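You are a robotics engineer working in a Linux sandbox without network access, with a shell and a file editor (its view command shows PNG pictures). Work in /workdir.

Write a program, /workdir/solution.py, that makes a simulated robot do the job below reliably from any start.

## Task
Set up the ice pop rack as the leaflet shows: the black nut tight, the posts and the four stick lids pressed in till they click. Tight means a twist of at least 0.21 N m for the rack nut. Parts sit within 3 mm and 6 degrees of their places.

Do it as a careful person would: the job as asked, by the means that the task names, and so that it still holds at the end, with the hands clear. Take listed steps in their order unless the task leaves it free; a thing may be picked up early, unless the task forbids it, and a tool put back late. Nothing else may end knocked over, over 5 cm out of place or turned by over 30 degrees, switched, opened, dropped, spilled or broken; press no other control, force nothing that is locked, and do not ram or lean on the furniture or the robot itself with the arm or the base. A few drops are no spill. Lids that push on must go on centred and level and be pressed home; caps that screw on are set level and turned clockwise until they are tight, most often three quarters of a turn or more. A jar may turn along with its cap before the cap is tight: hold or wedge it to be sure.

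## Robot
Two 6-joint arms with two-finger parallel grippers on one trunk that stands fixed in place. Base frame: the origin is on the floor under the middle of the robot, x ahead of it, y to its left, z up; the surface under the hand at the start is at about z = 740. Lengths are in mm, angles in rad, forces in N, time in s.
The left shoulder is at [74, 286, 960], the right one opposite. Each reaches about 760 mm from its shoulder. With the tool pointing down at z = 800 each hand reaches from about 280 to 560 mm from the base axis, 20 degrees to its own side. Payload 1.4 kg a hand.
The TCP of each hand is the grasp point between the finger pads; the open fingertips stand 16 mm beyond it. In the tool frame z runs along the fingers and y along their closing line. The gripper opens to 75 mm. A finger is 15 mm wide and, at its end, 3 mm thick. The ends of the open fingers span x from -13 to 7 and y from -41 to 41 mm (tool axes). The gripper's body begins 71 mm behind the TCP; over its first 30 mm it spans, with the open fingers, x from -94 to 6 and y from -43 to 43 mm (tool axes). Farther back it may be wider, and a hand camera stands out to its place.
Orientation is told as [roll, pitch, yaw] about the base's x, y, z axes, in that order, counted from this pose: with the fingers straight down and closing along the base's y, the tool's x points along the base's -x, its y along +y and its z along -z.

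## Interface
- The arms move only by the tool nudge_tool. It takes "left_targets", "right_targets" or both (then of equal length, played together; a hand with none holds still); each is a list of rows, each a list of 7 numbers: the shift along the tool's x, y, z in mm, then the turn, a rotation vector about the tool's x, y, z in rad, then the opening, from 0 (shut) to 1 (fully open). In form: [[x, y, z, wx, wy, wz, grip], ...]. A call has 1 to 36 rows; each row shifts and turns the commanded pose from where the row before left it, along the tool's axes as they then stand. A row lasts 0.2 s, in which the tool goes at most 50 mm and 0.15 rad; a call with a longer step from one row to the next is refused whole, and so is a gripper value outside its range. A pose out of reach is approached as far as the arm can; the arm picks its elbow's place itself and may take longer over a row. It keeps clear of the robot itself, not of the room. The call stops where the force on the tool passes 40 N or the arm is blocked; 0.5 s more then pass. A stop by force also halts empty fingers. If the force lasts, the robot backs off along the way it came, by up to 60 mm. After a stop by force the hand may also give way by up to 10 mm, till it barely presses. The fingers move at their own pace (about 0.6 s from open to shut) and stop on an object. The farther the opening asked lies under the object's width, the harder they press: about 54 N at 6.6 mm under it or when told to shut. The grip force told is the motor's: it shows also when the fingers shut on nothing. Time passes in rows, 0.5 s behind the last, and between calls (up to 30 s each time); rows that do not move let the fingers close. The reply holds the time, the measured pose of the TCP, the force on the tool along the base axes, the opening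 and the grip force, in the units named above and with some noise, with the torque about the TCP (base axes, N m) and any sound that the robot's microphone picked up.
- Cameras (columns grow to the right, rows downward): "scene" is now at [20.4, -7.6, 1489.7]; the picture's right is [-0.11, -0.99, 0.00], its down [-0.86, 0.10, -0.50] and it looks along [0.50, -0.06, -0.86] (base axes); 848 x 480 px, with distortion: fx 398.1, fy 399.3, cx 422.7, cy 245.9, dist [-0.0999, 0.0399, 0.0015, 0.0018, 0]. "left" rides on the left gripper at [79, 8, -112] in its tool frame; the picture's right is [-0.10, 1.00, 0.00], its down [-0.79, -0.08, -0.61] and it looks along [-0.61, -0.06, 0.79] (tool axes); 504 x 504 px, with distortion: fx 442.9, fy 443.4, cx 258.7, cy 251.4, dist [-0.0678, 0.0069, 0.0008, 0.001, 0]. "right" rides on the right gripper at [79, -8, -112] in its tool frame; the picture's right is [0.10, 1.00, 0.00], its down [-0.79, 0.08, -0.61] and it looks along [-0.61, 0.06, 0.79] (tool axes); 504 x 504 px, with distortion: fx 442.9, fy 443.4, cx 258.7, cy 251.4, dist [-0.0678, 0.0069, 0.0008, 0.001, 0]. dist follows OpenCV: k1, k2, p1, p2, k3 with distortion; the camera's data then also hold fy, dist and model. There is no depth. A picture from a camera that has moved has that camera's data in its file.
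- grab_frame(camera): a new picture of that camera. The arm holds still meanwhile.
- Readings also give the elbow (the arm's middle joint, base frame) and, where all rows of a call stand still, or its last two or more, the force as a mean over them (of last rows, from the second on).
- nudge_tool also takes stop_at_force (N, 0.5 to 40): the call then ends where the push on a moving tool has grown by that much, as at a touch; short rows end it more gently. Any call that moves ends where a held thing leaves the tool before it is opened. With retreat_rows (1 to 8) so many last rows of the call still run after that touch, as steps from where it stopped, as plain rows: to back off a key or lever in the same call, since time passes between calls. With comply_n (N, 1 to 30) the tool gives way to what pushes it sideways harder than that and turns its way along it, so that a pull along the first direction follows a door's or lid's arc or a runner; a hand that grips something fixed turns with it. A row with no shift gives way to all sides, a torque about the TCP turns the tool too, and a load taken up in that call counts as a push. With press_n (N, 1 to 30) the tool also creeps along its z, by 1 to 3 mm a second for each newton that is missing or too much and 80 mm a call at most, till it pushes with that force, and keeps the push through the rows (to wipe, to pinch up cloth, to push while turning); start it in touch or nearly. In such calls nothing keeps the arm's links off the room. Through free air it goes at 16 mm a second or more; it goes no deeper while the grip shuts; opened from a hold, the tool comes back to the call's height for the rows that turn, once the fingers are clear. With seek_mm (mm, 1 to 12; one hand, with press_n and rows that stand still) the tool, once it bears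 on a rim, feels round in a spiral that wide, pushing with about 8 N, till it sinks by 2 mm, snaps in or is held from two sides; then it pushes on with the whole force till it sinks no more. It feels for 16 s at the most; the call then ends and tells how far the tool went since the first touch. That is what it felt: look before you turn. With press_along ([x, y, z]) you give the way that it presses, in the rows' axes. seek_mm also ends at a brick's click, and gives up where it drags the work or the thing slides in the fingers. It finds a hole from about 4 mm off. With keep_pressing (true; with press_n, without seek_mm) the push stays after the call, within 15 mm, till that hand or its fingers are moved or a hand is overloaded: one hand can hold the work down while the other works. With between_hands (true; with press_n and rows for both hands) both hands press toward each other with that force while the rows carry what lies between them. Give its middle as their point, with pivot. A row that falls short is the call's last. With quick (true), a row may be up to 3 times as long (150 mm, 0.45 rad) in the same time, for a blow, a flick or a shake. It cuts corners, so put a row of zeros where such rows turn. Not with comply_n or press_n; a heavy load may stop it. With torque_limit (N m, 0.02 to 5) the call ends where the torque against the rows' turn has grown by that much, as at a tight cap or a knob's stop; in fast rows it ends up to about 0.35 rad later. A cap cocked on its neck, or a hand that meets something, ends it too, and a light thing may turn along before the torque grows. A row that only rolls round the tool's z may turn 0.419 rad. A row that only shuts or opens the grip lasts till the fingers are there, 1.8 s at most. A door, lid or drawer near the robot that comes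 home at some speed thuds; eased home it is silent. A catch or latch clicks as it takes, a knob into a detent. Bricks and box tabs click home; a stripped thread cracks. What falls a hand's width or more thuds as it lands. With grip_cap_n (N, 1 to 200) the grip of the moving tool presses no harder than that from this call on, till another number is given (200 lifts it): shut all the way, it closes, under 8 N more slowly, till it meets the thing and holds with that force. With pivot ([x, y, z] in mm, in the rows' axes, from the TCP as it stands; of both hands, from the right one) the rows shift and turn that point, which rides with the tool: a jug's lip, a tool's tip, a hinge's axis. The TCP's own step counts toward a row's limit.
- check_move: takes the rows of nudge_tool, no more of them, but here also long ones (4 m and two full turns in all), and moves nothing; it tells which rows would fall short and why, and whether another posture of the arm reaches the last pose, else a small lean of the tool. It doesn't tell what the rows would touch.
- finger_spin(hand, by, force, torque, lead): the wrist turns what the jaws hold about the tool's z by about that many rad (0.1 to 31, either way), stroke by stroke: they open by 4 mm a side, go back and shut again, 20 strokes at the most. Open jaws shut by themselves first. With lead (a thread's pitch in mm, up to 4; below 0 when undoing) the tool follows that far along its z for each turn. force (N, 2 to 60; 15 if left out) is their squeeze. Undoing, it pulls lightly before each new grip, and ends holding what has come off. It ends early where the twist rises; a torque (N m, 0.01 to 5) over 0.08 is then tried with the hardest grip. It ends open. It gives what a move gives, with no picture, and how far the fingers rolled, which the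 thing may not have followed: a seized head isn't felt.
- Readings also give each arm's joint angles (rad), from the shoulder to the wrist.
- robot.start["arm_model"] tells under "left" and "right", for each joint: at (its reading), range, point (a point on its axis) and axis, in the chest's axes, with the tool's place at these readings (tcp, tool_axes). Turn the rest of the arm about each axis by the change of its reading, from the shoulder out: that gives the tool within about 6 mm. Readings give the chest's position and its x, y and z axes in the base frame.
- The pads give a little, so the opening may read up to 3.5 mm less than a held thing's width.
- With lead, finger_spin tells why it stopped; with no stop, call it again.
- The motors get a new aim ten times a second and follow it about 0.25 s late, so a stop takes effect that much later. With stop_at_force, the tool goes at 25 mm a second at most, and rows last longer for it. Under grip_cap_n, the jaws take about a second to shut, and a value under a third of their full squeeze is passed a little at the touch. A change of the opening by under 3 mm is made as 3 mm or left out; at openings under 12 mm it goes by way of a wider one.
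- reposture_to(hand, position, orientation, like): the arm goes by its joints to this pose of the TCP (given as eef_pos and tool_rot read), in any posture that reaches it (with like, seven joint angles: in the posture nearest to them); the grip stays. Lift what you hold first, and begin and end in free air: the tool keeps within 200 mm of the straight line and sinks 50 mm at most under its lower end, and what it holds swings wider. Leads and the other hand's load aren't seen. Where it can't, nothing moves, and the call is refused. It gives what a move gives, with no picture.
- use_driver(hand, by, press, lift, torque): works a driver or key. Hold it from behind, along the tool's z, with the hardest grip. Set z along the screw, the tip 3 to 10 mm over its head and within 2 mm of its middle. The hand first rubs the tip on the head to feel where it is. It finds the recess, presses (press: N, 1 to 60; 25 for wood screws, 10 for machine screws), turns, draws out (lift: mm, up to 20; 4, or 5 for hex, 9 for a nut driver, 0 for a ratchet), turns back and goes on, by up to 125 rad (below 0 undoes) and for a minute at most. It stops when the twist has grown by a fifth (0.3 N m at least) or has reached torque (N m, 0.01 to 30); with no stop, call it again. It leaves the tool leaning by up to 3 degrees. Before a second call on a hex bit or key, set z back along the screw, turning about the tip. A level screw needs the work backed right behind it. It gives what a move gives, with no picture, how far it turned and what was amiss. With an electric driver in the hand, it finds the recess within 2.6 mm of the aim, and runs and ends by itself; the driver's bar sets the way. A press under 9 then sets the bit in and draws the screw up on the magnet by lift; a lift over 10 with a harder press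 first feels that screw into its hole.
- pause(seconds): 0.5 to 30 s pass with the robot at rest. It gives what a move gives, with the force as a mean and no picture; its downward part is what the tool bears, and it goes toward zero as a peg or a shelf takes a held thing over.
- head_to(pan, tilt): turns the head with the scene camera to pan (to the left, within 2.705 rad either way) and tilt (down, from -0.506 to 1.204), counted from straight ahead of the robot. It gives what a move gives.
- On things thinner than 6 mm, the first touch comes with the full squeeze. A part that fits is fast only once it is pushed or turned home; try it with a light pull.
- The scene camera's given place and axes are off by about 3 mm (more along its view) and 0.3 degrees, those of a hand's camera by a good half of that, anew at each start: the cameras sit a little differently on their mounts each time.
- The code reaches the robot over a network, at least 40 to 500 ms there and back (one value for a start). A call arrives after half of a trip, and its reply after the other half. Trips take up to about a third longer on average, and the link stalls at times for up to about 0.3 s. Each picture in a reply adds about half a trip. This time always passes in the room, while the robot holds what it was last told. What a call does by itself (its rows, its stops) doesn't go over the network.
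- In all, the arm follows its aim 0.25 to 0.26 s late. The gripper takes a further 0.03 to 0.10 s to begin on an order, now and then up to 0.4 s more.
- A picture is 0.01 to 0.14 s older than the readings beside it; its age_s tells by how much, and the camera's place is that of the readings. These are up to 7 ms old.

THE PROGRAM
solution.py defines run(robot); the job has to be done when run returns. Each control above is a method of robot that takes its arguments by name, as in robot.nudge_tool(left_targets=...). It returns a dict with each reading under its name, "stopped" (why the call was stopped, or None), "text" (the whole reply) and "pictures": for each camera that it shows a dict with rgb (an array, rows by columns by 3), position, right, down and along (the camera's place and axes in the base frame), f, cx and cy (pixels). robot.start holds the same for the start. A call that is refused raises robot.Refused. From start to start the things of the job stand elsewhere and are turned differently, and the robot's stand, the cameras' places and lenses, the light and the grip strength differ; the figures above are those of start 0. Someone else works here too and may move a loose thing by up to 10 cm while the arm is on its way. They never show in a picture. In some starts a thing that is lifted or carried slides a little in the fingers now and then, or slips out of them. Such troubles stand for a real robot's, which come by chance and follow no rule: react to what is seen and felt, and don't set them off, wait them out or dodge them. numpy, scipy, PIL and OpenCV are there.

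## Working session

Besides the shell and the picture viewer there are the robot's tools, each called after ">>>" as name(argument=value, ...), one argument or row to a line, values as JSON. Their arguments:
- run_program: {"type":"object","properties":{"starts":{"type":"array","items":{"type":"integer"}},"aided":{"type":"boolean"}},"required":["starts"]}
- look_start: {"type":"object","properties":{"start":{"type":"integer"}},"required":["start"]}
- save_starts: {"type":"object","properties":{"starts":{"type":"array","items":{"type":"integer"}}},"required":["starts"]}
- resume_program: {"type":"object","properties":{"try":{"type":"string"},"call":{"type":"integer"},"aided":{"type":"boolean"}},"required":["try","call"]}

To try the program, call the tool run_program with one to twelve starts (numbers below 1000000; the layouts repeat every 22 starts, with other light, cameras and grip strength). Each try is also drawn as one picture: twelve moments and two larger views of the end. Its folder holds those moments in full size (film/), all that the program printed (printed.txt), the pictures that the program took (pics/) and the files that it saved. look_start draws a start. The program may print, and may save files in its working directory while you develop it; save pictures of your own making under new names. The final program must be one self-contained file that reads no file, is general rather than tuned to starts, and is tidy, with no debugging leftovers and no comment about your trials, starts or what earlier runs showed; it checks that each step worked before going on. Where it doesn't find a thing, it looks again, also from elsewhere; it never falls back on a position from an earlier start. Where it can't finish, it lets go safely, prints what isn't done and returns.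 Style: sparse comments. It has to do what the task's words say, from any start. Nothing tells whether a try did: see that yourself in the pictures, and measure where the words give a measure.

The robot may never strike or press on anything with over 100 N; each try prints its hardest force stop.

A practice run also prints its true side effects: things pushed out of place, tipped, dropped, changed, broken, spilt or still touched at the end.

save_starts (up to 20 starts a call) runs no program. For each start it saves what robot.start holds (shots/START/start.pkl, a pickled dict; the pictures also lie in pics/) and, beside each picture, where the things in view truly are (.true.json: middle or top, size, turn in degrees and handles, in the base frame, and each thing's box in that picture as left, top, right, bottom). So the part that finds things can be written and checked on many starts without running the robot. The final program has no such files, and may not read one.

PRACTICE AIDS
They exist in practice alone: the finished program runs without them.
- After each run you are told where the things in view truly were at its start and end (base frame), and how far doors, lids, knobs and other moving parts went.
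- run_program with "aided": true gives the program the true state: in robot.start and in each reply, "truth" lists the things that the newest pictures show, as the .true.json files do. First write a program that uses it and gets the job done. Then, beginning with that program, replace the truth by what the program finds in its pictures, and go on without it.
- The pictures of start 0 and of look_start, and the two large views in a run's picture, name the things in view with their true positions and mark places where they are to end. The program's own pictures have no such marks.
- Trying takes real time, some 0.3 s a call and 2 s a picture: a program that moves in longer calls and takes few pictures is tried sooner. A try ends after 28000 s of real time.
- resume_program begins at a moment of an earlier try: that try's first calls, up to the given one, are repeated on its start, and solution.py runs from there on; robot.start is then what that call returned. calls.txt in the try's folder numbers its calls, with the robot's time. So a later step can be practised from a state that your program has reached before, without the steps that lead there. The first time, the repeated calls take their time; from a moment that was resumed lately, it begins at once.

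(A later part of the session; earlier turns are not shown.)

```bash
cd /workdir; cat src/a_geometry.py src/b_shapes.py
```

```text
"""Sets up the ice pop rack: posts, plate, nut, molds and lids, in the leaflet's order.

The hand cameras find the parts by fitting their shapes to edges; the same fits calibrate the arms.
Lengths are in mm, angles in rad, poses are 4 x 4 matrices.
"""

import heapq
from collections import namedtuple
from functools import cache, cached_property

import cv2
import numpy as np
from scipy.linalg import block_diag
from scipy.spatial.transform import Rotation

TABLE = 740.0
DOWN = np.diag([-1.0, 1.0, -1.0, 1.0])
X, Y, Z = range(3)
rad = np.radians
norm = np.linalg.norm


class Setback(Exception):
    """A step did not work and has to be planned again."""


# ---------------------------------------------------------------- poses


def identity(shape):
    return np.broadcast_to(np.eye(4), shape + (4, 4)).copy()


def spin(axis, angle):
    m = identity(np.shape(angle))
    i, j = (axis + 1) % 3, (axis + 2) % 3
    m[..., i, i] = m[..., j, j] = np.cos(angle)
    m[..., j, i] = np.sin(angle)
    m[..., i, j] = -m[..., j, i]
    return m


def shift(x=0.0, y=0.0, z=0.0):
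    m = identity(np.broadcast(x, y, z).shape)
    m[..., X, 3], m[..., Y, 3], m[..., Z, 3] = x, y, z
    return m


def inv(m):
    out = identity(m.shape[:-2])
    out[..., :3, :3] = np.swapaxes(m[..., :3, :3], -1, -2)
    out[..., :3, 3:] = -out[..., :3, :3] @ m[..., :3, 3:]
    return out


def apply(m, points):
    if np.ndim(points) == 1:
        return m[..., :3, :3] @ points + m[..., :3, 3]
    return points @ np.swapaxes(m[..., :3, :3], -1, -2) + m[..., None, :3, 3]


def twist(v):
    """The pose with shift v[:3] and rotation vector v[3:]."""
    v = np.array(v, float)
    m = identity(v.shape[:-1])
    m[..., :3, :3] = Rotation.from_rotvec(v[..., 3:]).as_matrix()
    m[..., :3, 3] = v[..., :3]
    return m


def untwist(m):
    return np.concatenate([m[..., :3, 3], Rotation.from_matrix(m[..., :3, :3]).as_rotvec()], -1)


def apart(a, b):
    """Distance and angle between two poses."""
    v = untwist(inv(a) @ b)
    return norm(v[..., :3], axis=-1), norm(v[..., 3:], axis=-1)


def about(point, m):
    return shift(*point) @ m @ shift(*-np.asarray(point))


def unit(v):
    return v / (norm(v, axis=-1, keepdims=True) + 1e-9)


def align(a, b):
    """The least turn that takes the direction a to b."""
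    axis = np.cross(a, b)
    return twist([0, 0, 0, *unit(axis) * np.arctan2(norm(axis), np.dot(a, b))])


def heading(m):
    return np.arctan2(m[Y, X], m[X, X])


def lean(m):
    return np.arccos(np.clip(m[..., Z, Z], -1, 1))


def lattice(*axes):
    return [a.ravel() for a in np.meshgrid(*axes, indexing="ij")]


# ---------------------------------------------------------------- arm kinematics

UPPER_ARM, FOREARM, ELBOW_BEND, WRIST_DROP = 264.0, np.hypot(245, 60), np.arctan2(60, 245), 74.0
WRIST = np.array([-44.0, 0.0, -166.3])
JOINT_AXES = (Z, Y, Y, Y, X, Z)
LOW = np.array([-2.2, -1.2, ELBOW_BEND + 0.12, -1.535, 0.035, -2.059])
HIGH = np.array([1.9, 2.059, 2.9, 1.535, 3.106, 2.059])


def shoulder(side):
    return np.array([60.0, 300.0 * side, 960.0])


def chain(side, q):
    """The frames of the six joints and of the tool."""
    q = np.moveaxis(q, -1, 0)
    links = (
        spin(Z, -side * q[0]),
        shift(x=20) @ spin(Y, q[1]),
        shift(z=UPPER_ARM) @ spin(Y, q[2] - np.pi / 2),
        shift(245, 0, 60) @ spin(Y, q[3] - np.pi / 2),
        shift(z=-WRIST_DROP) @ spin(X, side * (q[4] - np.pi / 2)),
        spin(Z, side * q[5]),
        DOWN @ shift(*-WRIST),
    )
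    frames = [shift(*shoulder(side))]
    for link in links:
        frames.append(frames[-1] @ link)
    return np.stack(frames[1:], -3)


def joint_lines(side, frames):
    signs = (-side, 1, 1, 1, side, side)
    axes = np.stack([signs[j] * frames[..., j, :3, a] for j, a in enumerate(JOINT_AXES)], -2)
    return frames[..., :6, :3, 3], axes


def solve(side, pose):
    """Joint angles for tool poses; a pose out of reach gets an elbow angle under its range."""
    w = apply(pose, WRIST) - shoulder(side)
    azimuth = np.arctan2(w[..., Y], w[..., X])
    m = spin(Z, -azimuth) @ pose @ DOWN
    pitch = np.arctan2(m[..., 0, 2], m[..., 2, 2])
    roll = np.arcsin(np.clip(-m[..., 1, 2], -1, 1))
    yaw = np.arctan2(m[..., 1, 0], m[..., 1, 1])
    x = np.hypot(w[..., X], w[..., Y]) - 20 + WRIST_DROP * np.sin(pitch)
    z = w[..., Z] + WRIST_DROP * np.cos(pitch)
    cosine = (x * x + z * z - UPPER_ARM**2 - FOREARM**2) / (2 * UPPER_ARM * FOREARM)
    elbow = np.arccos(np.clip(cosine, -1, 1))
    q2 = np.arctan2(x, z) - np.arctan2(FOREARM * np.sin(elbow), UPPER_ARM + FOREARM * np.cos(elbow))
    q3 = elbow + ELBOW_BEND - (cosine > 1)
    q4 = (pitch - q2 - q3) % (2 * np.pi) - np.pi
    return np.stack([-side * azimuth, q2, q3, q4, np.pi / 2 + side * roll, side * yaw], -1)


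def slack(q):
    return np.minimum(q - LOW, HIGH - q).min(-1)


def gravity_torques(side, q):
    """What the links' weight puts on the joints, in N m."""
    frames = chain(side, q)
    p, axes = joint_lines(side, frames)
    hand = apply(frames[..., 6, :, :], np.array([-35.0, 0, -100]))
    centres = [(p[..., j, :] + p[..., j + 1, :]) / 2 for j in (1, 2, 3)] + [p[..., 4, :], hand]
    torques = np.zeros(np.shape(q))
    for j, (centre, mass) in enumerate(zip(centres, (1.2, 1.0, 0.45, 0.4, 0.8)), 2):
        moment = np.cross(centre[..., None, :] - p, [0, 0, -0.00981 * mass])
        torques[..., :j] += (moment * axes).sum(-1)[..., :j]
    return torques


# ---------------------------------------------------------------- shapes

RING = 24

# A prism or cone along z; a section is a radius or (half length, half width, corner radius).
Block = namedtuple("Block", "z0 z1 section top x y hole", defaults=(None, 0.0, 0.0, False))


def half_sizes(section):
    return np.array((section,) * 3 if np.isscalar(section) else section, float)


def ring(section):
    a, b, r = half_sizes(section)
    n = RING // 4
    if a == b == r:
        t, a, b, r = (np.arange(n) + 0.5) / n * np.pi / 2, *[r * 1.005] * 3
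    else:
        t = np.linspace(0, np.pi / 2, n)
    quarter = np.c_[a - r + r * np.cos(t), b - r + r * np.sin(t)]
    return np.vstack([quarter, quarter[::-1] * [-1, 1], -quarter, quarter[::-1] * [1, -1]])


def moved(blocks, x, z):
    return [b._replace(z0=b.z0 + z, z1=b.z1 + z, x=b.x + x) for b in blocks]


def hole(z0, z1, section, x=0.0, y=0.0):
    return Block(z0, z1, section, None, x, y, True)


def tube(z0, z1, outer, inner, x=0.0, y=0.0):
    return [Block(z0, z1, outer, None, x, y), hole(z0, z1, inner, x, y)]


Outline = namedtuple("Outline", "points tangents middles weights holes")


class Shape:
    def __init__(self, blocks, squeeze=np.eye(3)):
        self.blocks, self.roughness = blocks, 0.3
        self.holes = np.array([b.hole for b in blocks])
        self.cavities = np.array([b.hole and b.top is not None for b in blocks])
        self.rings = np.array([
            [np.c_[ring(section) + (b.x, b.y), np.full(RING, z)]
             for z, section in ((b.z0, b.section), (b.z1, b.top or b.section))]
            for b in blocks
        ]) @ squeeze
        low, high = self.rings[:, 0], self.rings[:, 1]
        sides = unit(np.cross(np.roll(low + high, -1, 1) - low - high, high - low))
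        caps = np.broadcast_to([[0, 0, -1.0], [0, 0, 1.0]], (len(blocks), 2, 3))
        self.normals = np.concatenate([sides, caps], 1)
        self.offsets = np.c_[(sides * low).sum(-1), -low[:, 0, Z], high[:, 0, Z]]
        self.middles = self.rings.mean((1, 2))
        self.radii = norm(self.rings - self.middles[:, None, None], axis=-1).max((1, 2))
        self.hulls = self.rings[~self.holes].reshape(-1, 2 * RING, 3)
        self.corners = self.hulls.reshape(-1, 3)
        self.middle = (self.corners.min(0) + self.corners.max(0)) / 2
        self.radius = norm(self.corners - self.middle, axis=1).max()

    def hides(self, points, eye):
        """Which points the shape hides from the eye."""
        for normals, offsets in zip(self.normals[self.cavities], self.offsets[self.cavities]):
            mouth = points + (eye - points) * (offsets[-1] - points[:, Z:]) / (eye[Z] - points[:, Z:])
            inside = (np.array([points, mouth]) @ normals.T < offsets + 0.2).all((0, 2))
            points = np.where(inside[:, None], mouth, points)
        rays = eye - points
        to_middle = self.middles - points[:, None]
        along = np.maximum(np.einsum("nsk,nk->ns", to_middle, unit(rays)), 0)
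        n, s = np.nonzero(((to_middle**2).sum(-1) - along**2 < self.radii**2) & ~self.holes)
        height = np.einsum("mfk,mk->mf", self.normals[s], points[n]) - self.offsets[s] + 0.1
        slope = np.einsum("mfk,mk->mf", self.normals[s], rays[n])
        t = -height / np.where(np.abs(slope) < 1e-9, 1e-9, slope)
        enters = np.where(slope < 0, t, 0).max(1, initial=0)
        hidden = np.zeros(len(points), bool)
        hidden[n[enters < np.where(slope < 0, 1, t).min(1, initial=1)]] = True
        return hidden

    def clearance(self, balls):
        """Roughly how far the balls stay from each solid block."""
        solid = ~self.holes
        heights = np.einsum("sfk,...nk->...nsf", self.normals[solid], balls[..., :3]) - self.offsets[solid]
        return (heights.max(-1) - balls[..., 3:]).min(-2)

    def outline(self, eye, step):
        """Points on the edges that face the eye, step rad apart; creases weigh less than contours."""
        front = self.normals @ eye > self.offsets
        sides, caps, solid = front[:, None, :RING], front[:, RING:, None], ~self.holes[:, None, None]
        rims = np.where(solid, np.where(sides & caps, 0.4, sides | caps), 1.0 * caps)
        rims[self.cavities, 0] = 2 * rims[self.cavities, 1]
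        uprights = (sides != np.roll(sides, 1, -1)) & solid
        weights = np.concatenate([rims, uprights], 1)
        starts = np.concatenate([self.rings, self.rings[:, :1]], 1)[weights > 0]
        ends = np.concatenate([np.roll(self.rings, -1, 2), self.rings[:, 1:]], 1)[weights > 0]
        lengths = norm(unit(starts - eye) - unit(ends - eye), axis=1)
        total = np.cumsum(lengths)
        marks = np.arange(step / 2, total[-1], step)
        e = np.searchsorted(total, marks)
        points = ends[e] + (starts - ends)[e] * ((total[e] - marks) / lengths[e])[:, None]
        block = np.nonzero(weights)[0][e]
        middles = self.middles[block]
        middles = np.where(self.holes[block, None], points + (points - middles) * [1, 1, 0], middles)
        return Outline(points, unit(ends - starts)[e], middles, weights[weights > 0][e], self.holes[block])

    @cached_property
    def slices(self):
        """The blocks cut into short pieces."""
        pieces = []
        for low, high in self.rings[~self.holes]:
            cuts = np.linspace(low, high, int((high[0, Z] - low[0, Z]) / 9) + 2)
            pieces += [np.vstack(pair) for pair in zip(cuts, cuts[1:])]
        return np.array(pieces)

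    @cached_property
    def balls(self):
        """Small balls (x, y, z, radius) on the skin."""
        points = []
        for piece in self.slices.reshape(-1, RING, 3):
            for a, b in zip(piece, np.roll(piece, -1, 0)):
                points += list(np.linspace(a, b, int(norm(b - a) / 8) + 1, endpoint=False))
        points = np.array(points)
        points = points[np.unique(np.round(points / 10), axis=0, return_index=True)[1]]
        return np.c_[points, np.full(len(points), 1.0)]


BOTH = (-1, 1)
POST_X, ROUND_X, FLAT_X = 142.0, 54.0, 103.0
BOARD, REST = 7.7, 14.0
HOLDERS = ((0.0, -80.0), (-50.0, -80.0))
TUBES = [(36.0 * s, 48.0 * t) for s in BOTH for t in BOTH]

SHAPES = {kind: Shape(blocks) for kind, blocks in {
    "base": [Block(0, BOARD, (165, 55, 14.4)), Block(BOARD, 88, 7.7), Block(88, 106, 3.9)]
    + [b for s in BOTH for b in tube(BOARD, 21, 12, 6.4, s * POST_X)],
    "plate": tube(0, 5, (156, 28, 8.7), 4.5) + [
        hole(0, 5, section, s * x) for s in BOTH
        for x, section in ((POST_X, 4.9), (ROUND_X, 16.5), (FLAT_X, (11.5, 20.3, 0.3)))],
    "plate rest": [Block(0, 5, (100, 6, 0.3))] + [Block(0, REST, (5, 28, 0.3), x=80 * s) for s in BOTH],
    "mold board": [Block(0, BOARD, (80, 125, 12.4))]
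    + [b for s in BOTH for b in tube(BOARD, 29.6, 19, 15.8, 39 * s, 79.2)]
    + [b for s in BOTH for b in tube(BOARD, 29.6, (14, 23, 0.3), (10, 19, 0.3), 38 * s)]
    + [b for at in HOLDERS for b in tube(BOARD, 19.5, 9.5, 6.5, *at)],
    "lid board": [Block(0, BOARD, (75, 95, 12))] + [b for at in TUBES for b in tube(BOARD, 66, 10.9, 6.3, *at)],
    "post": [Block(0, 11, 5.9), Block(11, 78, 8.8), Block(78, 86.6, 4.4), Block(86.6, 88, 4.4, 3.1)],
    "nut": tube(0, 5, 9, 4.2) + tube(5, 22, 14.4, 4.2),
    "round mold": [Block(0, 76, 12.5, 16.5), Block(76, 88, 20), Block(2.5, 88, 10, 14, hole=True)],
    "flat mold": [Block(0, 76, (8, 16.9, 3.5), (11.4, 19.8, 3.5)), Block(76, 88, (15, 23.7, 5.7)),
                  Block(2.5, 88, (5.6, 14.5, 2), (8.8, 17.6, 2.5), hole=True)],
    "round lid": [Block(-49.7, 1.2, 3.1), Block(1.2, 7.1, 13), Block(7.1, 10.9, 20.9), Block(10.9, 50, 7)],
    "flat lid": [Block(-49.6, 1.2, (1.5, 5, 0.6)), Block(1.2, 7.1, (7.7, 16.9, 0.6)),
                 Block(7.1, 11, (15.9, 24.8, 6.9)), Block(11, 49.8, (3.9, 8.9, 2.5))],
}.items()}
SHAPES["nut"].roughness = 0.6  # its lobes are left out

TINTS = {"nut": "black", "round mold": "pink", "flat mold": "teal", "round lid": "yellow", "flat lid": "orange",
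         "post": "grey"}

# Places on the base, in the leaflet's order: x and z when seated, how far above that the part is let go, the
# heights above that at which it has to find an opening, and the height under which it counts as in.
Seat = namedtuple("Seat", "xs z drop gates stall")
SEATS = {
    "post": Seat((-POST_X, POST_X), 10, 2.5, (8.5,), 4),
    "plate": Seat((0.0,), 88, 0, (18, 9.5), 3.5),
    "nut": Seat((0.0,), 93, 7, (6,), 4.5),
    "round mold": Seat((-ROUND_X, ROUND_X), 17, 8, (68,), 20),
    "flat mold": Seat((-FLAT_X, FLAT_X), 17, 8, (68,), 20),
    "round lid": Seat((-ROUND_X, ROUND_X), 97.9, 2, (55, 4), 1.5),
    "flat lid": Seat((-FLAT_X, FLAT_X), 97.9, 2, (55, 4), 1.5),
}
CLICKING = ("post", "round lid", "flat lid")


def rack_shape(seated):
    return Shape(SHAPES["base"].blocks + [b for kind, x in seated for b in moved(SHAPES[kind].blocks, x, SEATS[kind].z)])


@cache
def held_shape(kind, width):
    """A flat lid gives while it is held by the edges of its handle."""
    if kind == "flat lid" and 12 < width < 17:
        return Shape(SHAPES[kind].blocks, np.diag([1, width / 17, 1]))
    return SHAPES[kind]


def is_round(kind):
    return np.isscalar(SHAPES[kind].blocks[0].section)


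def on_plane(kind, pose):
    return shift(z=-apply(pose, SHAPES[kind].corners)[:, Z].min()) @ pose


@cache
def rests(kind):
    """The poses in which a part can rest on the plane z = 0."""
    poses = []
    for face in spin(Z, np.array([0.0] if is_round(kind) else [0, np.pi / 2])):
        corners = apply(face, SHAPES[kind].corners)
        profile = cv2.convexHull(np.float32(corners[:, [X, Z]]))[:, 0]
        for a, b in zip(profile, np.roll(profile, -1, 0)):
            if norm(b - a) > 15 and a[0] + b[0] > -0.1:
                poses.append(on_plane(kind, spin(Y, np.arctan2(*(b - a)[::-1])) @ face))
    return poses


def headings(kind, rest, count):
    """The turns about the vertical that make a resting part look different."""
    turns = np.arange(count) * 2 * np.pi / count
    return turns if abs(rest[Z, Z]) < 0.99 else turns[:1 if is_round(kind) else count // 2]


@cache
def attitudes(kind, tumbled):
    """Poses of a part on the plane z = 0 in all headings: at rest, or also tumbled against something."""
    poses = list(rests(kind))
    if tumbled:
        leans, rolls = lattice(rad(np.arange(20, 170, 20)), np.arange(1 if is_round(kind) else 4) * np.pi / 4)
        poses += [on_plane(kind, pose) for pose in spin(Y, leans) @ spin(Z, rolls)]
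    return np.array([spin(Z, turn) @ pose for pose in poses for turn in headings(kind, pose, 24)])


# A finger from its tip back: z, x of its back edge, thickness. Its front edge is at x = 8.
FINGER = np.array([(16, -7, 3), (10, -13, 4.5), (0, -22, 7), (-20, -40, 12.5), (-38, -65, 18), (-50, -100, 22),
                   (-62, -100, 26)], float)
PAD, CAMERA = np.array([0.0, 0.0, 10.0]), np.array([79.0, 0.0, -112.0])


def finger_balls():
    balls = []
    for z in (14.5, 10, 4, -3, -12, -23, -36, -51):
        back, thickness = (np.interp(-z, -FINGER[:, 0], FINGER[:, k]) for k in (1, 2))
        r = thickness / 2
        count = int((8 - back) / max(7, 2 * r)) + 2
        balls += [(x, r, z, r) for x in np.linspace(back + r, 8 - r, count)]
    return np.array(balls)


FINGER_BALLS = finger_balls()
HAND_BALLS = np.array(
    [(x, y, -74, 12) for x in (-84, -63, -42, -21, -1) for y in (-35, -12, 12, 35)]
    + [(-44, 0, z, 31) for z in (-112, -140, -170)] + [(-80, y, -98, 15) for y in (-18, 18)]
    + [(x, 0, -122, 9) for x in (0, 20, 40, 60)] + [(88, 0, -122, 9)], float)
ARM_BALLS = ((2, (150, 0, 55), 34), (2, (200, 0, 60), 34), (3, (0, 0, 0), 42), (3, (66, 0, -WRIST_DROP), 36))


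def hand_balls(width):
    finger = FINGER_BALLS + [0, width / 2, 0, 0]
    return np.vstack([finger, finger * [1, -1, 1, 1], HAND_BALLS])


def carry(pose, balls):
    points = apply(pose, balls[:, :3])
    return np.concatenate([points, np.broadcast_to(balls[:, 3:], points.shape[:-1] + (1,))], -1)
```

```bash
cd /workdir; cat src/c_arm.py; cat dev/mont.py dev/lg.sh; ls runs | tail -20
```

```text
# ---------------------------------------------------------------- arms

OPEN = 75.0
PARKED = np.array([-0.9, -0.1, 1.9, 1.2, np.pi / 2, 0.0])

# How an arm truly differs from its readings: its mount, joint zeros, sag under weight, the camera's
# mount, and a remainder that holds only near the posture of the last picture.
MOUNT, ZEROS, SAG, LENS, LOCAL = slice(0, 6), slice(6, 12), slice(12, 16), slice(16, 22), slice(22, 28)
ERROR_MEAN = np.r_[0, 0, 0, 0, -0.012, 0, np.zeros(6), 0.0007, 0.002, 0.009, 0.016, 0, 0, -1, np.zeros(9)]
ERROR_SPREAD = np.r_[11, 8, 8, rad([0.4, 0.5, 0.4]), rad([0.7, 0.7, 0.7, 3.2, 3.2, 3.2]), 0.0005, 0.002, 0.005, 0.008,
                     1.2, 1.2, 1.2, rad([0.2] * 3), 0.7, 0.7, 0.7, rad([0.16] * 3)]
JOINT_GIVE = rad([0.13, 0.13, 0.13, 3.5, 3.5, 3.5])  # per N m


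def camera_pose(picture):
    u, _, v = np.linalg.svd(np.c_[picture["right"], picture["down"], picture["along"]])
    pose = shift(*picture["position"])
    pose[:3, :3] = u @ v
    return pose


def straight(a, b):
    """Closely spaced poses from a to b."""
    v = untwist(inv(a) @ b)
    return a @ twist(np.linspace(0, 1, int(max(norm(v[:3]) / 2, norm(v[3:]) / 0.006)) + 25)[:, None] * v)


def paced(poses, step):
    """Picks rows from closely spaced poses: at most step mm apart, easing in and out."""
    distance, angle = apart(poses[:-1], poses[1:])
    effort = np.r_[0, np.cumsum(np.maximum(distance, angle * 330))] / step
    if effort[-1] < 0.5:
        return poses[-1:]
    shares = np.cumsum([0.5] + [1] * int(np.ceil(max(effort[-1] - 1.4, 0))) + [0.6, 0.3])
    return poses[np.minimum(np.searchsorted(effort, effort[-1] * shares / shares[-1] - 1e-9), len(poses) - 1)]


def between(a, b, step):
    return np.linspace(a, b, int(np.abs(b - a).max() / step) + 2)


class Arm:
    def __init__(self, robot, name):
        self.robot, self.name, self.side = robot, name, 1 if name == "left" else -1
        self.slot = np.arange(len(ERROR_MEAN)) + (name == "right") * len(ERROR_MEAN)
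        self.heard, self.held_width = "", 0.0
        self.held = self.grasp = self.taken = None
        self.read(robot.start)
        self.command, self.opening = self.pose, OPEN
        self.lead = self.free_lead = np.zeros(6)
        self.lens = robot.start["pictures"][name]
        self.lens_mount, self.lens_offsets = inv(self.pose) @ camera_pose(self.lens), [np.zeros(6)]
        self.error, self.anchor = ERROR_MEAN.copy(), self.q

    def read(self, reply):
        self.pose = shift(*reply[self.name + "_eef_pos"])
        self.pose[:3, :3] = Rotation.from_euler("xyz", reply[self.name + "_tool_rot"]).as_matrix() @ DOWN[:3, :3]
        self.q = solve(self.side, self.pose)
        self.force = np.array(reply[self.name + "_ft_force"], float)
        self.torque = np.array(reply[self.name + "_torque"], float)
        self.width = reply[self.name + "_grip_width"]
        self.stopped = reply.get("stopped") or ""
        self.heard += " ".join(line for line in reply.get("text", "").split("\n") if line.startswith("heard"))

    def picture(self):
        """Takes a picture; its camera's place also tells where the arm has come to rest."""
        picture = self.robot.grab_frame(camera=self.name)["pictures"][self.name]
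        camera = camera_pose(picture)
        self.lens_offsets.append(untwist(inv(self.pose @ self.lens_mount) @ camera))
        self.pose = camera @ inv(self.lens_mount @ twist(np.mean(self.lens_offsets, 0)))
        self.q = solve(self.side, self.pose)
        return picture

    def mount(self):
        return about(shoulder(self.side), twist(self.error[MOUNT]))

    def sag(self, q):
        return np.r_[0, self.error[SAG], 0] * gravity_torques(self.side, q)

    def frames(self, q):
        return self.mount() @ chain(self.side, q + self.error[ZEROS])

    def nearness(self, q):
        return np.exp(-norm(q - self.anchor) / 0.8)

    def local(self, q):
        return self.lens_mount @ twist(self.nearness(q) * self.error[LOCAL]) @ inv(self.lens_mount)

    def tool(self, q=None):
        """The true pose of the tool at the joint readings q."""
        q = self.q if q is None else q
        return self.frames(q + self.sag(q))[6] @ self.local(q)

    def eye(self):
        """The camera's pose in the tool's frame."""
        return self.lens_mount @ twist(self.error[LENS])

    def sensitivity(self, q, point):
        """How each of the errors shifts and turns a point that rides with the camera."""
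        def turning(centres, axes):
            return np.c_[np.cross(axes, point - centres), axes].T

        def floating(pose):
            return np.c_[np.r_[pose[:3, :3], np.zeros((3, 3))], turning(pose[:3, 3], pose[:3, :3].T)]

        joints, camera = turning(*joint_lines(self.side, self.frames(q))), floating(self.tool(q) @ self.eye())
        sagging = (joints * gravity_torques(self.side, q))[:, 1:5]
        return np.c_[floating(shift(*shoulder(self.side))), joints, sagging, camera, camera]

    def rough_joints(self, tools):
        return solve(self.side, inv(self.mount()) @ tools) - self.error[ZEROS]

    def joints(self, tool):
        """The joint readings at which the tool truly has this pose."""
        q = self.rough_joints(tool)
        for _ in range(2):
            q = self.rough_joints(tool @ inv(self.local(q))) - self.sag(q)
        return q

    def balls(self, q, hand):
        """Balls round the forearm and wrist, and those of hand (given in the tool's frame)."""
        frames = self.frames(q)
        parts = [carry(frames[..., k, :, :], np.array([[*at, r]])) for k, at, r in ARM_BALLS]
        camera = (88, 8 * self.side, -122, 17)
        return np.concatenate(parts + [carry(frames[..., 6, :, :], np.vstack([camera, hand]))], -2)

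    def hand(self, sway=0.0):
        """Balls round the hand and what it holds, which may turn in the jaws by so many rad."""
        balls = hand_balls(max(self.width, self.opening))
        if not self.held:
            return balls
        load = carry(self.held.pose, self.held.shape.balls)
        load[:, 3] += sway * np.maximum(norm(load[:, :3] - PAD, axis=1) - 40, 0)
        return np.vstack([balls, load])

    def shut(self):
        return self.width < 0.8

    def holding(self):
        """Whether the jaws still stand as they did on taking the part."""
        return self.held and not self.shut() and abs(self.width - self.held_width) < 5

    def squared(self, pose):
        """A held part's pose, keeping only the slide and the turn that the shut jaws allow."""
        off = untwist(shift(*-PAD) @ pose @ self.grasp @ shift(*PAD))
        return about(PAD, twist(off * [1, 0, 1, 0, 1, 0])) @ inv(self.grasp)

    def clicked(self):
        return "snap" in self.heard

    def play(self, poses, **options):
        """Commands these poses, one to a row. False if the move was stopped."""
        for first in range(0, len(poses), 36):
            goals = np.array(poses[first:first + 36])
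            steps = untwist(inv(np.array([self.command, *goals[:-1]])) @ goals)
            rows = [[*step, self.opening / OPEN] for step in steps.tolist()]
            try:
                self.read(self.robot.nudge_tool(**{self.name + "_targets": rows}, **options))
            except self.robot.Refused as refusal:
                raise Setback(f"a move was refused: {refusal}") from None
            self.command = self.pose if self.stopped else goals[-1]
            if self.stopped:
                return False
        return True

    def travel(self, route):
        legs = [chain(self.side, between(a, b, 0.004))[:, 6] for a, b in zip([self.q, *route], route)]
        fading = np.linspace(1, 0, len(legs[0]))[:, None] * untwist(inv(legs[0][0]) @ self.command)
        legs[0] = legs[0] @ twist(fading)
        arrived = self.play([pose for leg in legs for pose in paced(leg, 42)])
        self.settle()
        self.free_lead = self.lead
        return arrived

    def settle(self):
        """Notes how far the command has to lead the tool in free air."""
        self.lead = solve(self.side, self.command) - self.q

    def command_for(self, tool):
        return chain(self.side, self.joints(tool) + self.lead)[6]

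    def follow(self, tools, **options):
        return self.play([self.command_for(tool) for tool in tools], **options)

    def slide(self, tool, step=20, **options):
        """Leads the command straight to a true pose, whatever holds the tool back."""
        return self.play(paced(straight(self.command, self.command_for(tool)), step), **options)

    def near(self, tool, step, within):
        """Goes straight to a true pose and corrects until it is about that close; False if something is in the way."""
        for _ in range(4):
            distance, angle = apart(self.tool(), tool)
            if distance + 90 * angle < within:
                break
            self.settle()
            if not self.slide(tool, step) or apart(self.command, chain(self.side, self.q + self.free_lead)[6])[0] > 7:
                self.lead = self.free_lead
                self.relax()
                return False
        self.settle()
        return True

    def reach(self, tool, step, within):
        if not self.near(tool, step, within):
            raise Setback(f"the {self.name} arm is held back")

    def relax(self):
        """Takes back the push of a tool that is in touch."""
        self.play(paced(straight(self.command, chain(self.side, self.q + self.lead)[6]), 8))

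    def wiggle(self):
        """How far the tool follows a gentle wiggle of 12 mm."""
        middle, ends = shift(z=1) @ self.command, []
        for side in (6, -6, 0):
            self.play(paced(straight(self.command, middle @ shift(y=side)), 4))
            ends.append(self.tool())
        return apart(*ends[:2])[0]

    def grip(self, opening, force=200):
        self.opening = float(np.clip(opening, 0, OPEN))
        self.play([self.command], grip_cap_n=force)

    def yielding(self, q, force):
        """How far the joints give when the tool pushes with this force."""
        frames = chain(self.side, q)
        points, axes = joint_lines(self.side, frames)
        return JOINT_GIVE * (np.cross(frames[..., 6:, :3, 3] - points, force) * axes).sum(-1) / 1000


import sys, cv2, numpy as np
d=sys.argv[1]; ns=sys.argv[2:]
ims=[cv2.imread(f"/workdir/runs/{d}/ov/{int(n):04d}.jpg") for n in ns]
c=min(len(ims),3)
while len(ims)%c: ims.append(np.zeros_like(ims[0]))
cv2.imwrite("/tmp/m.png",np.vstack([np.hstack(ims[i:i+c]) for i in range(0,len(ims),c)]))
# sh dev/lg.sh RUN FROM TO [lag] : compact log
awk -v a=$2 -v b=$3 '$1>=a && $1<=b' /workdir/runs/$1/log.txt | sed -E 's/  +/ /g; s/\[ /[/g; s/; the commanded pose.*//; s/stopped in row ([0-9]+) \([a-z]+ hand\):/STOP\1/; s/grip_c=200//; s/stop_a=10/s/' | if [ -z "$4" ]; then sed -E 's/lag \[[^]]*\] \[[^]]*\] //'; else cat; fi | cut -c1-${W:-170}
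017_start16
017_start17
017_start18
017_start19
018_start18
019_start22
019_start23
019_start24
019_start25
019_start26
019_start27
019_start33
019_start34
019_start39
020_start28
020_start30
020_start32
020_start35
020_start37
020_start41
```

```bash
cd /workdir; cat src/f_world.py
```

```text
# ---------------------------------------------------------------- the world

FIT_FLOOR = np.r_[0.3, 0.3, 0.3, rad([0.25, 0.25, 0.15])]
ON_TABLE = np.r_[60, 60, 0.3, rad([0.1, 0.1, 15])]
STANDING = np.r_[12, 12, 4, rad([0.3, 0.3, 15])]
LYING = np.r_[12, 12, 4, rad([7, 7, 12])]
ROUGHLY = np.r_[4, 4, 3, rad([2, 2, 2])]
SHIFTED = np.r_[1, 1, 1, rad([1.2, 1.2, 1.2])]
GRIPPED = np.r_[2, 1, 2, rad([2, 3, 2])]
SLID = np.r_[4, 1.5, 4, rad([2.5, 3.5, 2.5])]
CREPT = np.r_[0.8, 0.4, 0.8, rad([0.6, 1.2, 0.6])]
BUMPED = np.r_[0.7, 0.7, 0, rad([0, 0, 0.3])]
SLIPPED = np.r_[6, 6, 6, rad([7, 7, 7])]
FALLEN = np.r_[5, 5, 9, rad([7, 7, 2])]
SHOVED = np.r_[45, 45, 0.3, rad([0.1, 0.1, 10])]
GOOD, FAIR, FAINT = 0.62, 0.5, 0.35


class Thing:
    """A thing with its pose: in the base frame, or in the tool's frame while an arm holds it."""

    def __init__(self, kind, pose, slot):
        self.kind, self.shape, self.tint = kind, SHAPES[kind], TINTS.get(kind, "solid")
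        self.pose, self.slot, self.holder, self.floor = pose, slot, None, TABLE

    def place(self):
        return self.holder.tool() @ self.pose if self.holder else self.pose

    def middle(self):
        return apply(self.place(), self.shape.middle)

    def scatter(self, spread):
        """The covariance of a nudge with this spread; a held thing turns about the pads."""
        lever = np.eye(6)
        if self.holder:
            lever[:3, 3:] = np.cross(np.eye(3), apply(self.pose, self.shape.middle) - PAD).T
        return (lever * np.square(spread)) @ lever.T

    def grounded(self):
        """The pose, raised if it would sink into what it lies on."""
        return shift(z=max(self.floor - apply(self.pose, self.shape.corners)[:, Z].min(), 0)) @ self.pose


class World:
    """The arms' errors and the things' poses, estimated together by one Kalman filter."""

    def __init__(self, robot):
        self.robot, self.rng = robot, np.random.default_rng(0)
        self.arms = [Arm(robot, name) for name in ("left", "right")]
        self.covariance = np.diag(np.tile(ERROR_SPREAD, 2) ** 2)
        self.things, self.seated, self.lost = [], [], {}
        self.scenery = blind_heights()

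    def all(self, kind):
        return [thing for thing in self.things if thing.kind == kind]

    @property
    def rack(self):
        return self.all("base")[0]

    def seat(self, kind, x):
        return self.rack.pose @ shift(x, 0, SEATS[kind].z)

    def open_seats(self, kind):
        return [x for x in SEATS[kind].xs if (kind, x) not in self.seated]

    def short_of(self, kind):
        return len(self.all(kind)) < (len(self.open_seats(kind)) if kind in SEATS else 1)

    def holders(self, kind):
        """Where a part can stand off the rack: the host, the pose on it, and how deep it sits."""
        if kind == "plate":
            return [(rest, shift(z=REST), 5) for rest in self.all("plate rest")]
        if kind == "post":
            return [(board, shift(*at, 9.4), 10) for board in self.all("mold board") for at in HOLDERS]
        return [(board, shift(*at, 64.8) @ spin(Z, turn), 51) for board in self.all("lid board")
                for at in TUBES for turn in headings(kind, np.eye(4), 12) if "lid" in kind]

    def standing(self, kind):
        """The hosts and poses of a part that stands in a holder or, when its turn has come, loose in a seat."""
        places = [(host, host.pose @ local) for host, local, _ in self.holders(kind)]
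        if kind == next(filter(self.open_seats, SEATS)):
            places += [(self.rack, self.seat(kind, x) @ shift(z=SEATS[kind].drop / 2)) for x in self.open_seats(kind)]
        return places

    def sits(self, thing, x):
        miss = offset(thing.shape, self.seat(thing.kind, x), thing.pose)
        return norm(miss[:3]) < 3 and lean(thing.pose) < rad(5)

    def join(self, thing, x):
        """Makes a seated part a piece of the rack."""
        self.seated.append((thing.kind, x))
        self.forget(thing)
        self.rack.shape = rack_shape(self.seated)

    def add(self, kind, pose, spread, parent=None):
        taken = {thing.slot[0] for thing in self.things}
        first = min(set(range(2 * len(ERROR_MEAN), len(self.covariance) + 1, 6)) - taken)
        thing = Thing(kind, pose, first + np.arange(6))
        self.covariance = np.pad(self.covariance, (0, max(first + 6 - len(self.covariance), 0)))
        self.things.append(thing)
        self.reset(thing, pose, spread, parent)
        return thing

    def forget(self, thing):
        self.things.remove(thing)
        if thing.holder:
            thing.holder.held = None

    def lose(self, thing):
        self.lost[thing.kind] = thing.middle()
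        self.forget(thing)

    def attach(self, arm, thing, grasp):
        """Puts a part into the hand; the jaws have centred it and turned it into line."""
        thing.holder, arm.held, arm.grasp, arm.held_width = arm, thing, grasp, arm.width
        arm.taken = arm.squared(inv(arm.tool()) @ thing.grounded())
        self.reset(thing, arm.taken, GRIPPED)

    def detach(self, arm, pose, host):
        thing = arm.held
        thing.holder, arm.held, thing.shape, thing.floor = None, None, SHAPES[thing.kind], TABLE
        self.reset(thing, pose, ROUGHLY if host is self.rack else SLIPPED * 0.7, host)

    def reset(self, thing, pose, spread, parent=None):
        """Starts the estimate of a thing afresh, tied to a parent if it has one."""
        thing.pose = pose
        link = np.eye(len(self.covariance))
        link[thing.slot] = 0
        if parent:
            link[thing.slot, parent.slot] = 1
            link[np.ix_(thing.slot[:3], parent.slot[3:])] = np.cross(np.eye(3), thing.middle() - parent.middle()).T
        self.covariance = link @ self.covariance @ link.T
        self.loosen(thing, spread)

    def loosen(self, thing, spread):
        self.covariance[np.ix_(thing.slot, thing.slot)] += thing.scatter(spread)

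    def attend(self, view):
        """Moves the local part of the arm's error to the posture of a view."""
        arm = view.arm
        kept, slot = arm.nearness(view.q), arm.slot[LOCAL]
        arm.error[LOCAL] *= kept
        arm.anchor = view.q
        self.covariance[slot] *= kept
        self.covariance[:, slot] *= kept
        self.covariance[slot, slot] += (1 - kept**2) * ERROR_SPREAD[LOCAL] ** 2
        view.refresh()

    def link(self, view, thing):
        """How the filter's state nudges a thing against the camera."""
        rows, arm = np.zeros((6, len(self.covariance))), view.arm
        camera = arm.sensitivity(view.q, thing.middle())
        if thing.holder:
            rows[:, arm.slot[LENS]] = -camera[:, LENS]
            rows[:, thing.slot] = np.kron(np.eye(2), arm.tool()[:3, :3])
        else:
            rows[:, arm.slot], rows[:, thing.slot] = -camera, np.eye(6)
        return rows

    def in_front(self, view, shape, pose, but=None):
        """The things that may hide some of a shape from the camera."""
        sight = apply(pose, shape.middle) - view.eye
        near = []
        for other in self.things:
            to_other = other.middle() - view.eye
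            apart_by = np.arccos(np.clip(unit(sight) @ unit(to_other), -1, 1))
            if other is not but and apart_by < 1.1 * (shape.radius / norm(sight) + other.shape.radius / norm(to_other)):
                near.append((other.shape, other.place()))
        return near

    def fit(self, view, thing, spread=0.0, pose=None):
        """Fits a thing near its pose, or near another, within the filter's doubt and a further spread."""
        pose, rows = thing.place() if pose is None else pose, self.link(view, thing)
        own = rows[:, thing.slot]
        doubt = rows @ self.covariance @ rows.T + own @ thing.scatter(spread) @ own.T + np.diag(FIT_FLOOR**2)
        return view.locate(thing.shape, thing.tint, pose, doubt, self.in_front(view, thing.shape, pose, thing), self.rng)

    def update(self, view, thing, fit):
        """Takes a fit into the filter; False if it is too far from what was expected."""
        seen = view.into @ fit.pose
        information = np.linalg.solve(np.eye(6) + fit.information * FIT_FLOOR**2, fit.information)
        total = np.zeros(len(self.covariance))
        for attempt in range(4):
            rows, miss = self.link(view, thing), offset(thing.shape, thing.place(), view.camera @ seen)
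            weight = np.linalg.solve(np.eye(6) + information @ rows @ self.covariance @ rows.T, information)
            if attempt == 0 and miss @ weight @ miss > 40:
                return False
            gain = self.covariance @ rows.T @ weight
            step = gain @ (miss + rows @ total) - total
            total += step
            for arm in self.arms:
                arm.error += step[arm.slot]
            for other in self.things:
                other.pose = nudged(other.shape, other.pose, step[other.slot])
            view.refresh()
            if norm((rows @ step) / FIT_FLOOR) < 8:
                break
        self.covariance -= gain @ rows @ self.covariance
        self.covariance = (self.covariance + self.covariance.T) / 2
        view.used[thing] = fit.score
        return True

    def digest(self, views, things):
        """Uses every clear sighting of the things in the views."""
        for view in views:
            self.attend(view)
            for thing in things:
                if thing not in view.used:
                    fit = self.fit(view, thing)
                    if fit.score > FAIR and fit.share > 0.3:
                        self.update(view, thing, fit)

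    def find_flat(self, kind, views):
        """Finds the base, the plate or a board by its footprint."""
        maps = []
        for view in views:
            self.attend(view)
            maps.append(view.ground())
        if kind == "base":
            leads = [(match, pose, view) for view, ground in zip(views, maps) for match, pose in footprints(kind, ground)]
        else:
            known = relief([thing for thing in self.things if thing.tint == "solid"])[::2, ::2] > TABLE
            ground = np.sum(maps, 0) / (np.abs(maps).sum(0) + np.float32(0.1)) * ~known
            leads = [(match, pose, view) for match, pose in footprints(kind, ground) for view in self.facing(views, kind, pose)]
        best = (0.0, None, None, None)
        for _, pose, view in sorted(leads, key=lambda lead: -lead[0])[:5]:
            for turn in (0, np.pi)[:1 + (kind == "mold board")]:
                thing = self.add(kind, pose @ spin(Z, turn), ON_TABLE * [0.15, 0.15, 1, 1, 1, 0.2])
                self.attend(view)
                fit = self.fit(view, thing)
                self.forget(thing)
                if fit.score > (GOOD if kind == "base" else FAIR) and fit.share > 0.45 and fit.score + 0.3 * fit.share > best[0]:
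                    best = (fit.score + 0.3 * fit.share, thing.pose, view, view.into @ fit.pose, fit)
        if not best[0]:
            return None
        _, pose, view, seen, fit = best
        thing = self.add(kind, pose, ON_TABLE)
        self.attend(view)
        self.update(view, thing, fit._replace(pose=view.camera @ seen))
        self.digest(views, [thing])
        return thing

    def facing(self, views, kind, pose, count=2):
        shares = [view.outline(SHAPES[kind], pose, [], 80)[1] for view in views]
        return [views[k] for k in np.argsort(shares)[::-1][:count]]

    def covered(self, view, kind):
        """Where known things show in the colour of a kind."""
        mask = np.zeros_like(view.clear)
        for thing in self.things:
            if thing.kind == kind:
                mask |= view.silhouette(thing.shape, thing.place())
        for x in set(SEATS[kind].xs) - set(self.open_seats(kind)):
            mask |= view.silhouette(SHAPES[kind], self.seat(kind, x))
        return grow(mask, 3)

    def outlines(self, view):
        """Where the edges of the known things show."""
        mask = np.zeros_like(view.clear)
        for thing in self.things:
            u, v = np.int32(view.pixels(apply(thing.place(), view.outline(thing.shape, thing.place(), [], 2000)[0].points))).T
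            mask[v, u] = True
        return grow(mask, 4)

    def find_parts(self, kind, views, tumbled, floor):
        """Finds parts of a kind as patches of their colour that nothing known accounts for."""
        tint, tried = TINTS[kind], set()
        while True:
            blobs, known = [], {}
            for view in views:
                self.attend(view)
                known[view] = self.covered(view, kind)
                blobs += [blob for blob in view.blobs(kind, view.tints[tint] & ~known[view])
                          if self.on_table(blob.point) and (view, *blob.centre) not in tried]
            for view, centre, _, _ in sorted(blobs, key=lambda blob: -blob.merit):
                tried.add((view, *centre))
                self.attend(view)
                guesses = view.guesses(kind, centre, view.tints[tint], view.clear & ~known[view], tumbled, floor)
                guesses += [pose for _, pose in self.standing(kind) if lookup(view.silhouette(SHAPES[kind], pose), centre)]
                if self.identify(kind, view, guesses, views):
                    break
            else:
                return

    def identify(self, kind, view, guesses, views, least=GOOD):
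        """Adds a part by the guess that fits the view well and the other views best; False if there is none."""
        def refined(view, pose, spread):
            others = self.in_front(view, shape, pose)
            return view.refine(shape, TINTS.get(kind, "solid"), pose, pose, np.diag(spread**2), others, 7)

        shape, space, best = SHAPES[kind], Space(relief(self.things)), (0.0, None)
        for guess in guesses:
            fit = refined(view, guess, settled(kind, guess)[1])
            if fit.score > FAIR and fit.share > 0.42 and self.framed(view, kind, fit.pose):
                rest = self.facing([other for other in views if other is not view], kind, fit.pose)
                fits = [fit] + [refined(other, fit.pose, ROUGHLY) for other in rest]
                score, rank = np.average([(f.score, f.rank) for f in fits], 0, [f.share**2 for f in fits])
                balls = carry(fit.pose, shape.balls)
                sunk = 2.5 * np.maximum(space.floor(balls) - balls[:, Z], 0).mean()
                unsupported = max(space.gap(balls, 2) - 2, TABLE - 2 - balls[:, Z].min(), sunk)
                bonus = 0.03 * (guess[Z, Z] > 0.9) - 0.012 * unsupported
                if score + bonus > least and rank + bonus > best[0]:
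                    best = (rank + bonus, fit.pose)
        if best[0]:
            thing = self.add(kind, *settled(kind, best[1]))
            self.digest([view, *views], [thing])
            thing.floor = space.floor(apply(thing.pose, shape.corners)).min()
        return best[0] > 0

    def framed(self, view, kind, pose):
        """Whether a colourless part shows amid the table and known things, unlike a pattern on the scenery."""
        if not self.on_table(apply(pose, SHAPES[kind].middle)):
            return False
        own = view.silhouette(SHAPES[kind], pose)
        around, known = grow(own, 14) & ~grow(own, 4) & view.clear, ~view.tints["grey"]
        for thing in self.things:
            known |= view.silhouette(thing.shape, thing.place())
        return (around & ~grow(known, 2)).sum() <= {"post": 0.2, "nut": 0.5}.get(kind, 1) * around.sum()

    def look(self, arm):
        """Takes a picture and brings everything in it up to date."""
        view = View(arm, arm.picture())
        self.attend(view)
        doubtful = []
        for thing in sorted(self.things, key=lambda thing: -thing.shape.radius):
            if thing.holder is arm:
                self.track(view, thing)
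            elif thing.kind != "plate rest" and not thing.holder:
                fit = self.fit(view, thing)
                if fit.share > 0.15 and not (fit.score > FAIR and self.update(view, thing, fit)):
                    doubtful.append((thing, fit))
        for thing, fit in doubtful:
            if fit.share > 0.3 and not self.regain(view, thing, fit) and self.missing(view, thing, fit):
                self.lose(thing)
        return view

    def track(self, view, thing):
        """Follows a held part, which may have slid or turned in the jaws."""
        def merit(other):
            return other.rank * min(other.share / max(fit.share, 0.25) + 0.2, 1)

        arm = thing.holder
        thing.shape = held_shape(thing.kind, round(arm.width * 5) / 5)
        self.loosen(thing, CREPT)
        fit, taken = self.fit(view, thing), self.fit(view, thing, GRIPPED, arm.tool() @ arm.taken)
        starts = arm.tool() @ about(PAD, spin(Y, np.linspace(-0.4, 0.4, 5))) @ arm.squared(thing.pose)
        wide = max((self.fit(view, thing, SLID, pose) for pose in starts), key=merit)
        wide = max(wide, self.fit(view, thing, GRIPPED, wide.pose), key=merit)
        other, margin = max((taken, 0.015), (wide, 0.06), key=lambda item: merit(item[0]) - item[1])
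        if merit(other) - margin > merit(fit) and other.score > FAIR and other.share > 0.25:
            self.reset(thing, inv(arm.tool()) @ other.pose, GRIPPED)
            fit = other
        if fit.share > 0.15 and fit.score > FAIR:
            self.update(view, thing, fit)
        elif fit.share > 0.3 and self.missing(view, thing, fit):
            raise Setback(f"the {thing.kind} has turned in the hand")

    def confirm(self, view, thing):
        """Finds a part afresh if a close view does not bear it out; it stays if nothing fits better."""
        kind, known = thing.kind, thing in self.things
        if kind == "post" and known:
            if lean(thing.pose) < 0.5:
                return
            reverse = thing.pose @ about(thing.shape.middle, spin(X, np.pi))
            if self.fit(view, thing, SHIFTED, reverse).rank > self.fit(view, thing, SHIFTED).rank + 0.03:
                thing.pose = reverse
        if kind in TINTS and view.used.get(thing, 0) < GOOD:
            likely = known and self.fit(view, thing).score > (FAIR if kind == "post" else FAINT)
            if known:
                self.lose(thing)
            count = len(self.things)
            self.find(kind, [view])
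            if len(self.things) == count and likely:
                self.things.append(thing)
                self.reset(thing, thing.pose, ROUGHLY)

    def regain(self, view, thing, old):
        """Looks for a thing somewhat away from where it was."""
        for spread in (SLIPPED,) if thing.kind in TINTS else (SLIPPED, SHOVED):
            if lean(thing.pose) < 0.02:
                spread = np.minimum(spread, ON_TABLE)
            fit = self.fit(view, thing, spread)
            if fit.score > max(GOOD, old.score - 0.03) and fit.share > 0.3:
                self.loosen(thing, spread)
                return self.update(view, thing, fit)
        return False

    def missing(self, view, thing, fit):
        """Whether the picture shows that a thing is not where it was."""
        if thing.kind == "post" and fit.share > 0.6 and fit.score < 0.2:
            return True
        pose = thing.place()
        points = apply(pose, thing.shape.balls[:, :3])
        for other, at in self.in_front(view, thing.shape, pose, thing):
            points = points[~other.hides(apply(inv(at), points), apply(inv(at), view.eye))]
        uv = view.pixels(points)
        uv = uv[lookup(grow(view.silhouette(thing.shape, pose), -2) & view.clear, uv)]
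        return len(uv) > 8 and lookup(view.tints[thing.tint], uv).mean() < 0.45 and thing.kind != "base"

    def find_standing_posts(self, views):
        """Finds the posts that stand in holders or sockets; from straight above they look like the rims."""
        for host, pose in self.standing("post"):
            if self.short_of("post") and all(apart(pose, post.pose)[0] > 20 for post in self.all("post")):
                post, scores, lengths = self.add("post", pose, SHIFTED * 0.6, host), [0.0], [15.0]
                for view in self.facing(views, "post", pose, 4):
                    self.attend(view)
                    fit = self.fit(view, post)
                    scores.append(fit.score)
                    lengths.append(norm(np.ptp(view.pixels(apply(pose, post.shape.middles)), axis=0)) * (fit.share > 0.5))
                if np.average(scores, weights=np.square(lengths)) < FAINT:
                    self.forget(post)

    def find_loose_posts(self, views):
        """Finds lying posts by the streaks of light along them, and upright ones by their round shoulders."""
        body = np.transpose(lattice(np.arange(-32, 33), np.arange(-9, 10), [0]))
        circle, space = np.c_[ring(8.8), np.zeros(RING)], Space(relief(self.things))
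        for guesses, height, points, tangents, count, least in (
                (View.lying, TABLE + 13, body, np.tile([1, 0, 0], (len(body), 1)), 45, 0.48),
                (View.on_end, TABLE + 82, circle, np.cross(circle, [0, 0, 1]), 1, 0.4)):
            leads = []
            for view in views if self.short_of("post") else []:
                self.attend(view)
                grain = view.grain_map(grow(view.tints["grey"], 2) & ~self.outlines(view), height)[0]
                leads += [(match, shift(z=height) @ pose, view) for match, pose in traces(grain, points, tangents, 1, count)
                          if match > least and self.on_table(pose[:3, 3])]
            for _, pose, view in sorted(leads, key=lambda lead: -lead[0])[:6]:
                self.attend(view)
                if self.short_of("post") and not lookup(self.covered(view, "post"), view.pixels(pose[:3, 3])):
                    floor = space.floor(pose[:3, 3])
                    self.identify("post", view, guesses(view, pose, floor), views, FAIR if floor > TABLE else GOOD)

    def find_fallen_plate(self, views):
        """Finds the plate by its edges, at whatever height it has come to rest."""
        shape, leads = SHAPES["plate"], []
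        edges = shape.outline(np.array([0, 0, 1e4]), 2e-4)
        for height in TABLE + np.array([7, 19, 40, 65, 95]):
            maps = []
            for view in views:
                self.attend(view)
                maps.append(view.grain_map(view.clear, height))
            grain, seen = (np.sum(a, 0) for a in zip(*maps))
            leads += [(match, shift(z=height - 5) @ pose) for match, pose in
                      traces(grain / (seen[..., None] + 0.3), edges.points, edges.tangents, 2)[:3] if self.on_table(pose[:3, 3])]
        for _, pose in sorted(leads, key=lambda lead: -lead[0])[:6]:
            view = self.facing(views, "plate", pose)[0]
            self.attend(view)
            others = self.in_front(view, shape, pose)
            guesses = [view.locate(shape, "solid", pose, np.diag(FALLEN**2), others, self.rng).pose for _ in range(4)]
            if self.identify("plate", view, guesses, views):
                return

    def find(self, kind, views):
        if kind == "post":
            self.find_standing_posts(views)
            self.find_loose_posts(views)
        elif kind in TINTS:
            for tumbled, floor in ((False, 3), (True, 5), (True, 95)):
                if self.short_of(kind):
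                    self.find_parts(kind, views, tumbled, TABLE + floor)
        elif self.short_of(kind) and kind == "plate" and self.all("plate rest"):
            self.find_fallen_plate(views)
        elif self.short_of(kind):
            thing = self.find_flat(kind, views)
            if thing and kind == "plate":
                self.add("plate rest", thing.pose @ shift(z=-REST), np.zeros(6), thing)

    def map_scenery(self, views):
        """Takes what stands behind the rack, and was never seen as bare table, as a steep wall."""
        bare = grow(relief(self.things)[::2, ::2] > TABLE, 3)
        for view in views:
            self.attend(view)
            bare |= view.ground() < 0
        unknown = grow(grow(~bare, -6), 6) & (CELLS[::2, ::2, X] > self.rack.middle()[X] + 120)
        rows = np.arange(len(unknown))[:, None]
        behind_foot = (rows - np.maximum.accumulate(rows * ~unknown)) * 2 * CELL
        heights = np.minimum(TABLE + 30 * unknown + 4 * behind_foot, 1020)
        self.scenery = np.maximum(robot_heights(), np.float32(np.kron(heights, np.ones((2, 2)))))

    def space(self, without=(), rack=None, least=0.0):
        """The obstacles, if need be with another shape for the rack or a least height all over the table."""
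        heights = np.maximum(self.scenery.clip(least), relief([thing for thing in self.things if thing not in without]))
        return Space(stamp(heights, rack, self.rack.pose) if rack else heights)

    def in_the_way(self, shape, pose, but, margin=4.0):
        """The loose parts that touch a shape, or lie over it."""
        raised = inv(shift(z=np.arange(0.0, 90, 6)) @ pose)
        return [thing for thing in self.things if thing.kind in SEATS and thing is not but and not thing.holder
                and norm(thing.middle() - apply(pose, shape.middle)) < shape.radius + thing.shape.radius + 90
                and shape.clearance(carry(raised @ thing.pose, thing.shape.balls)).min() < margin]

    def neighbours(self, thing):
        """The loose parts near a part, nearest first."""
        distances = {other: norm(other.middle() - thing.middle()) for other in self.things if other.kind in TINTS}
        return [other for other in sorted(distances, key=distances.get) if 0 < distances[other] < 130]

    def brink(self, points):
        """The cost of being so near the table's edge that a falling part might tumble over it."""
        away = points - self.rack.middle()
        return np.maximum(np.maximum(-away[..., X] - 40, np.abs(away[..., Y]) - 520), 0) / 60

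    def on_table(self, point):
        rack = self.rack.middle()
        return -215 < point[X] - rack[X] < 330 and abs(point[Y] - rack[Y]) < 700


def relief(things):
    """The height map of the table with those of the things that no hand holds."""
    heights = np.full(GRID, TABLE, np.float32)
    for thing in things:
        if not thing.holder:
            heights = stamp(heights, thing.shape, thing.pose)
    return heights


def settled(kind, pose):
    """A pose and its spread; what nearly stands on end does so exactly."""
    if kind == "plate":
        return pose, SLIPPED / 2
    if abs(pose[Z, Z]) < np.cos(rad(14)):
        return pose, LYING
    upright = align(pose[:3, Z], [0, 0, np.sign(pose[Z, Z])])
    return about(apply(pose, SHAPES[kind].middle), upright) @ pose, STANDING
```

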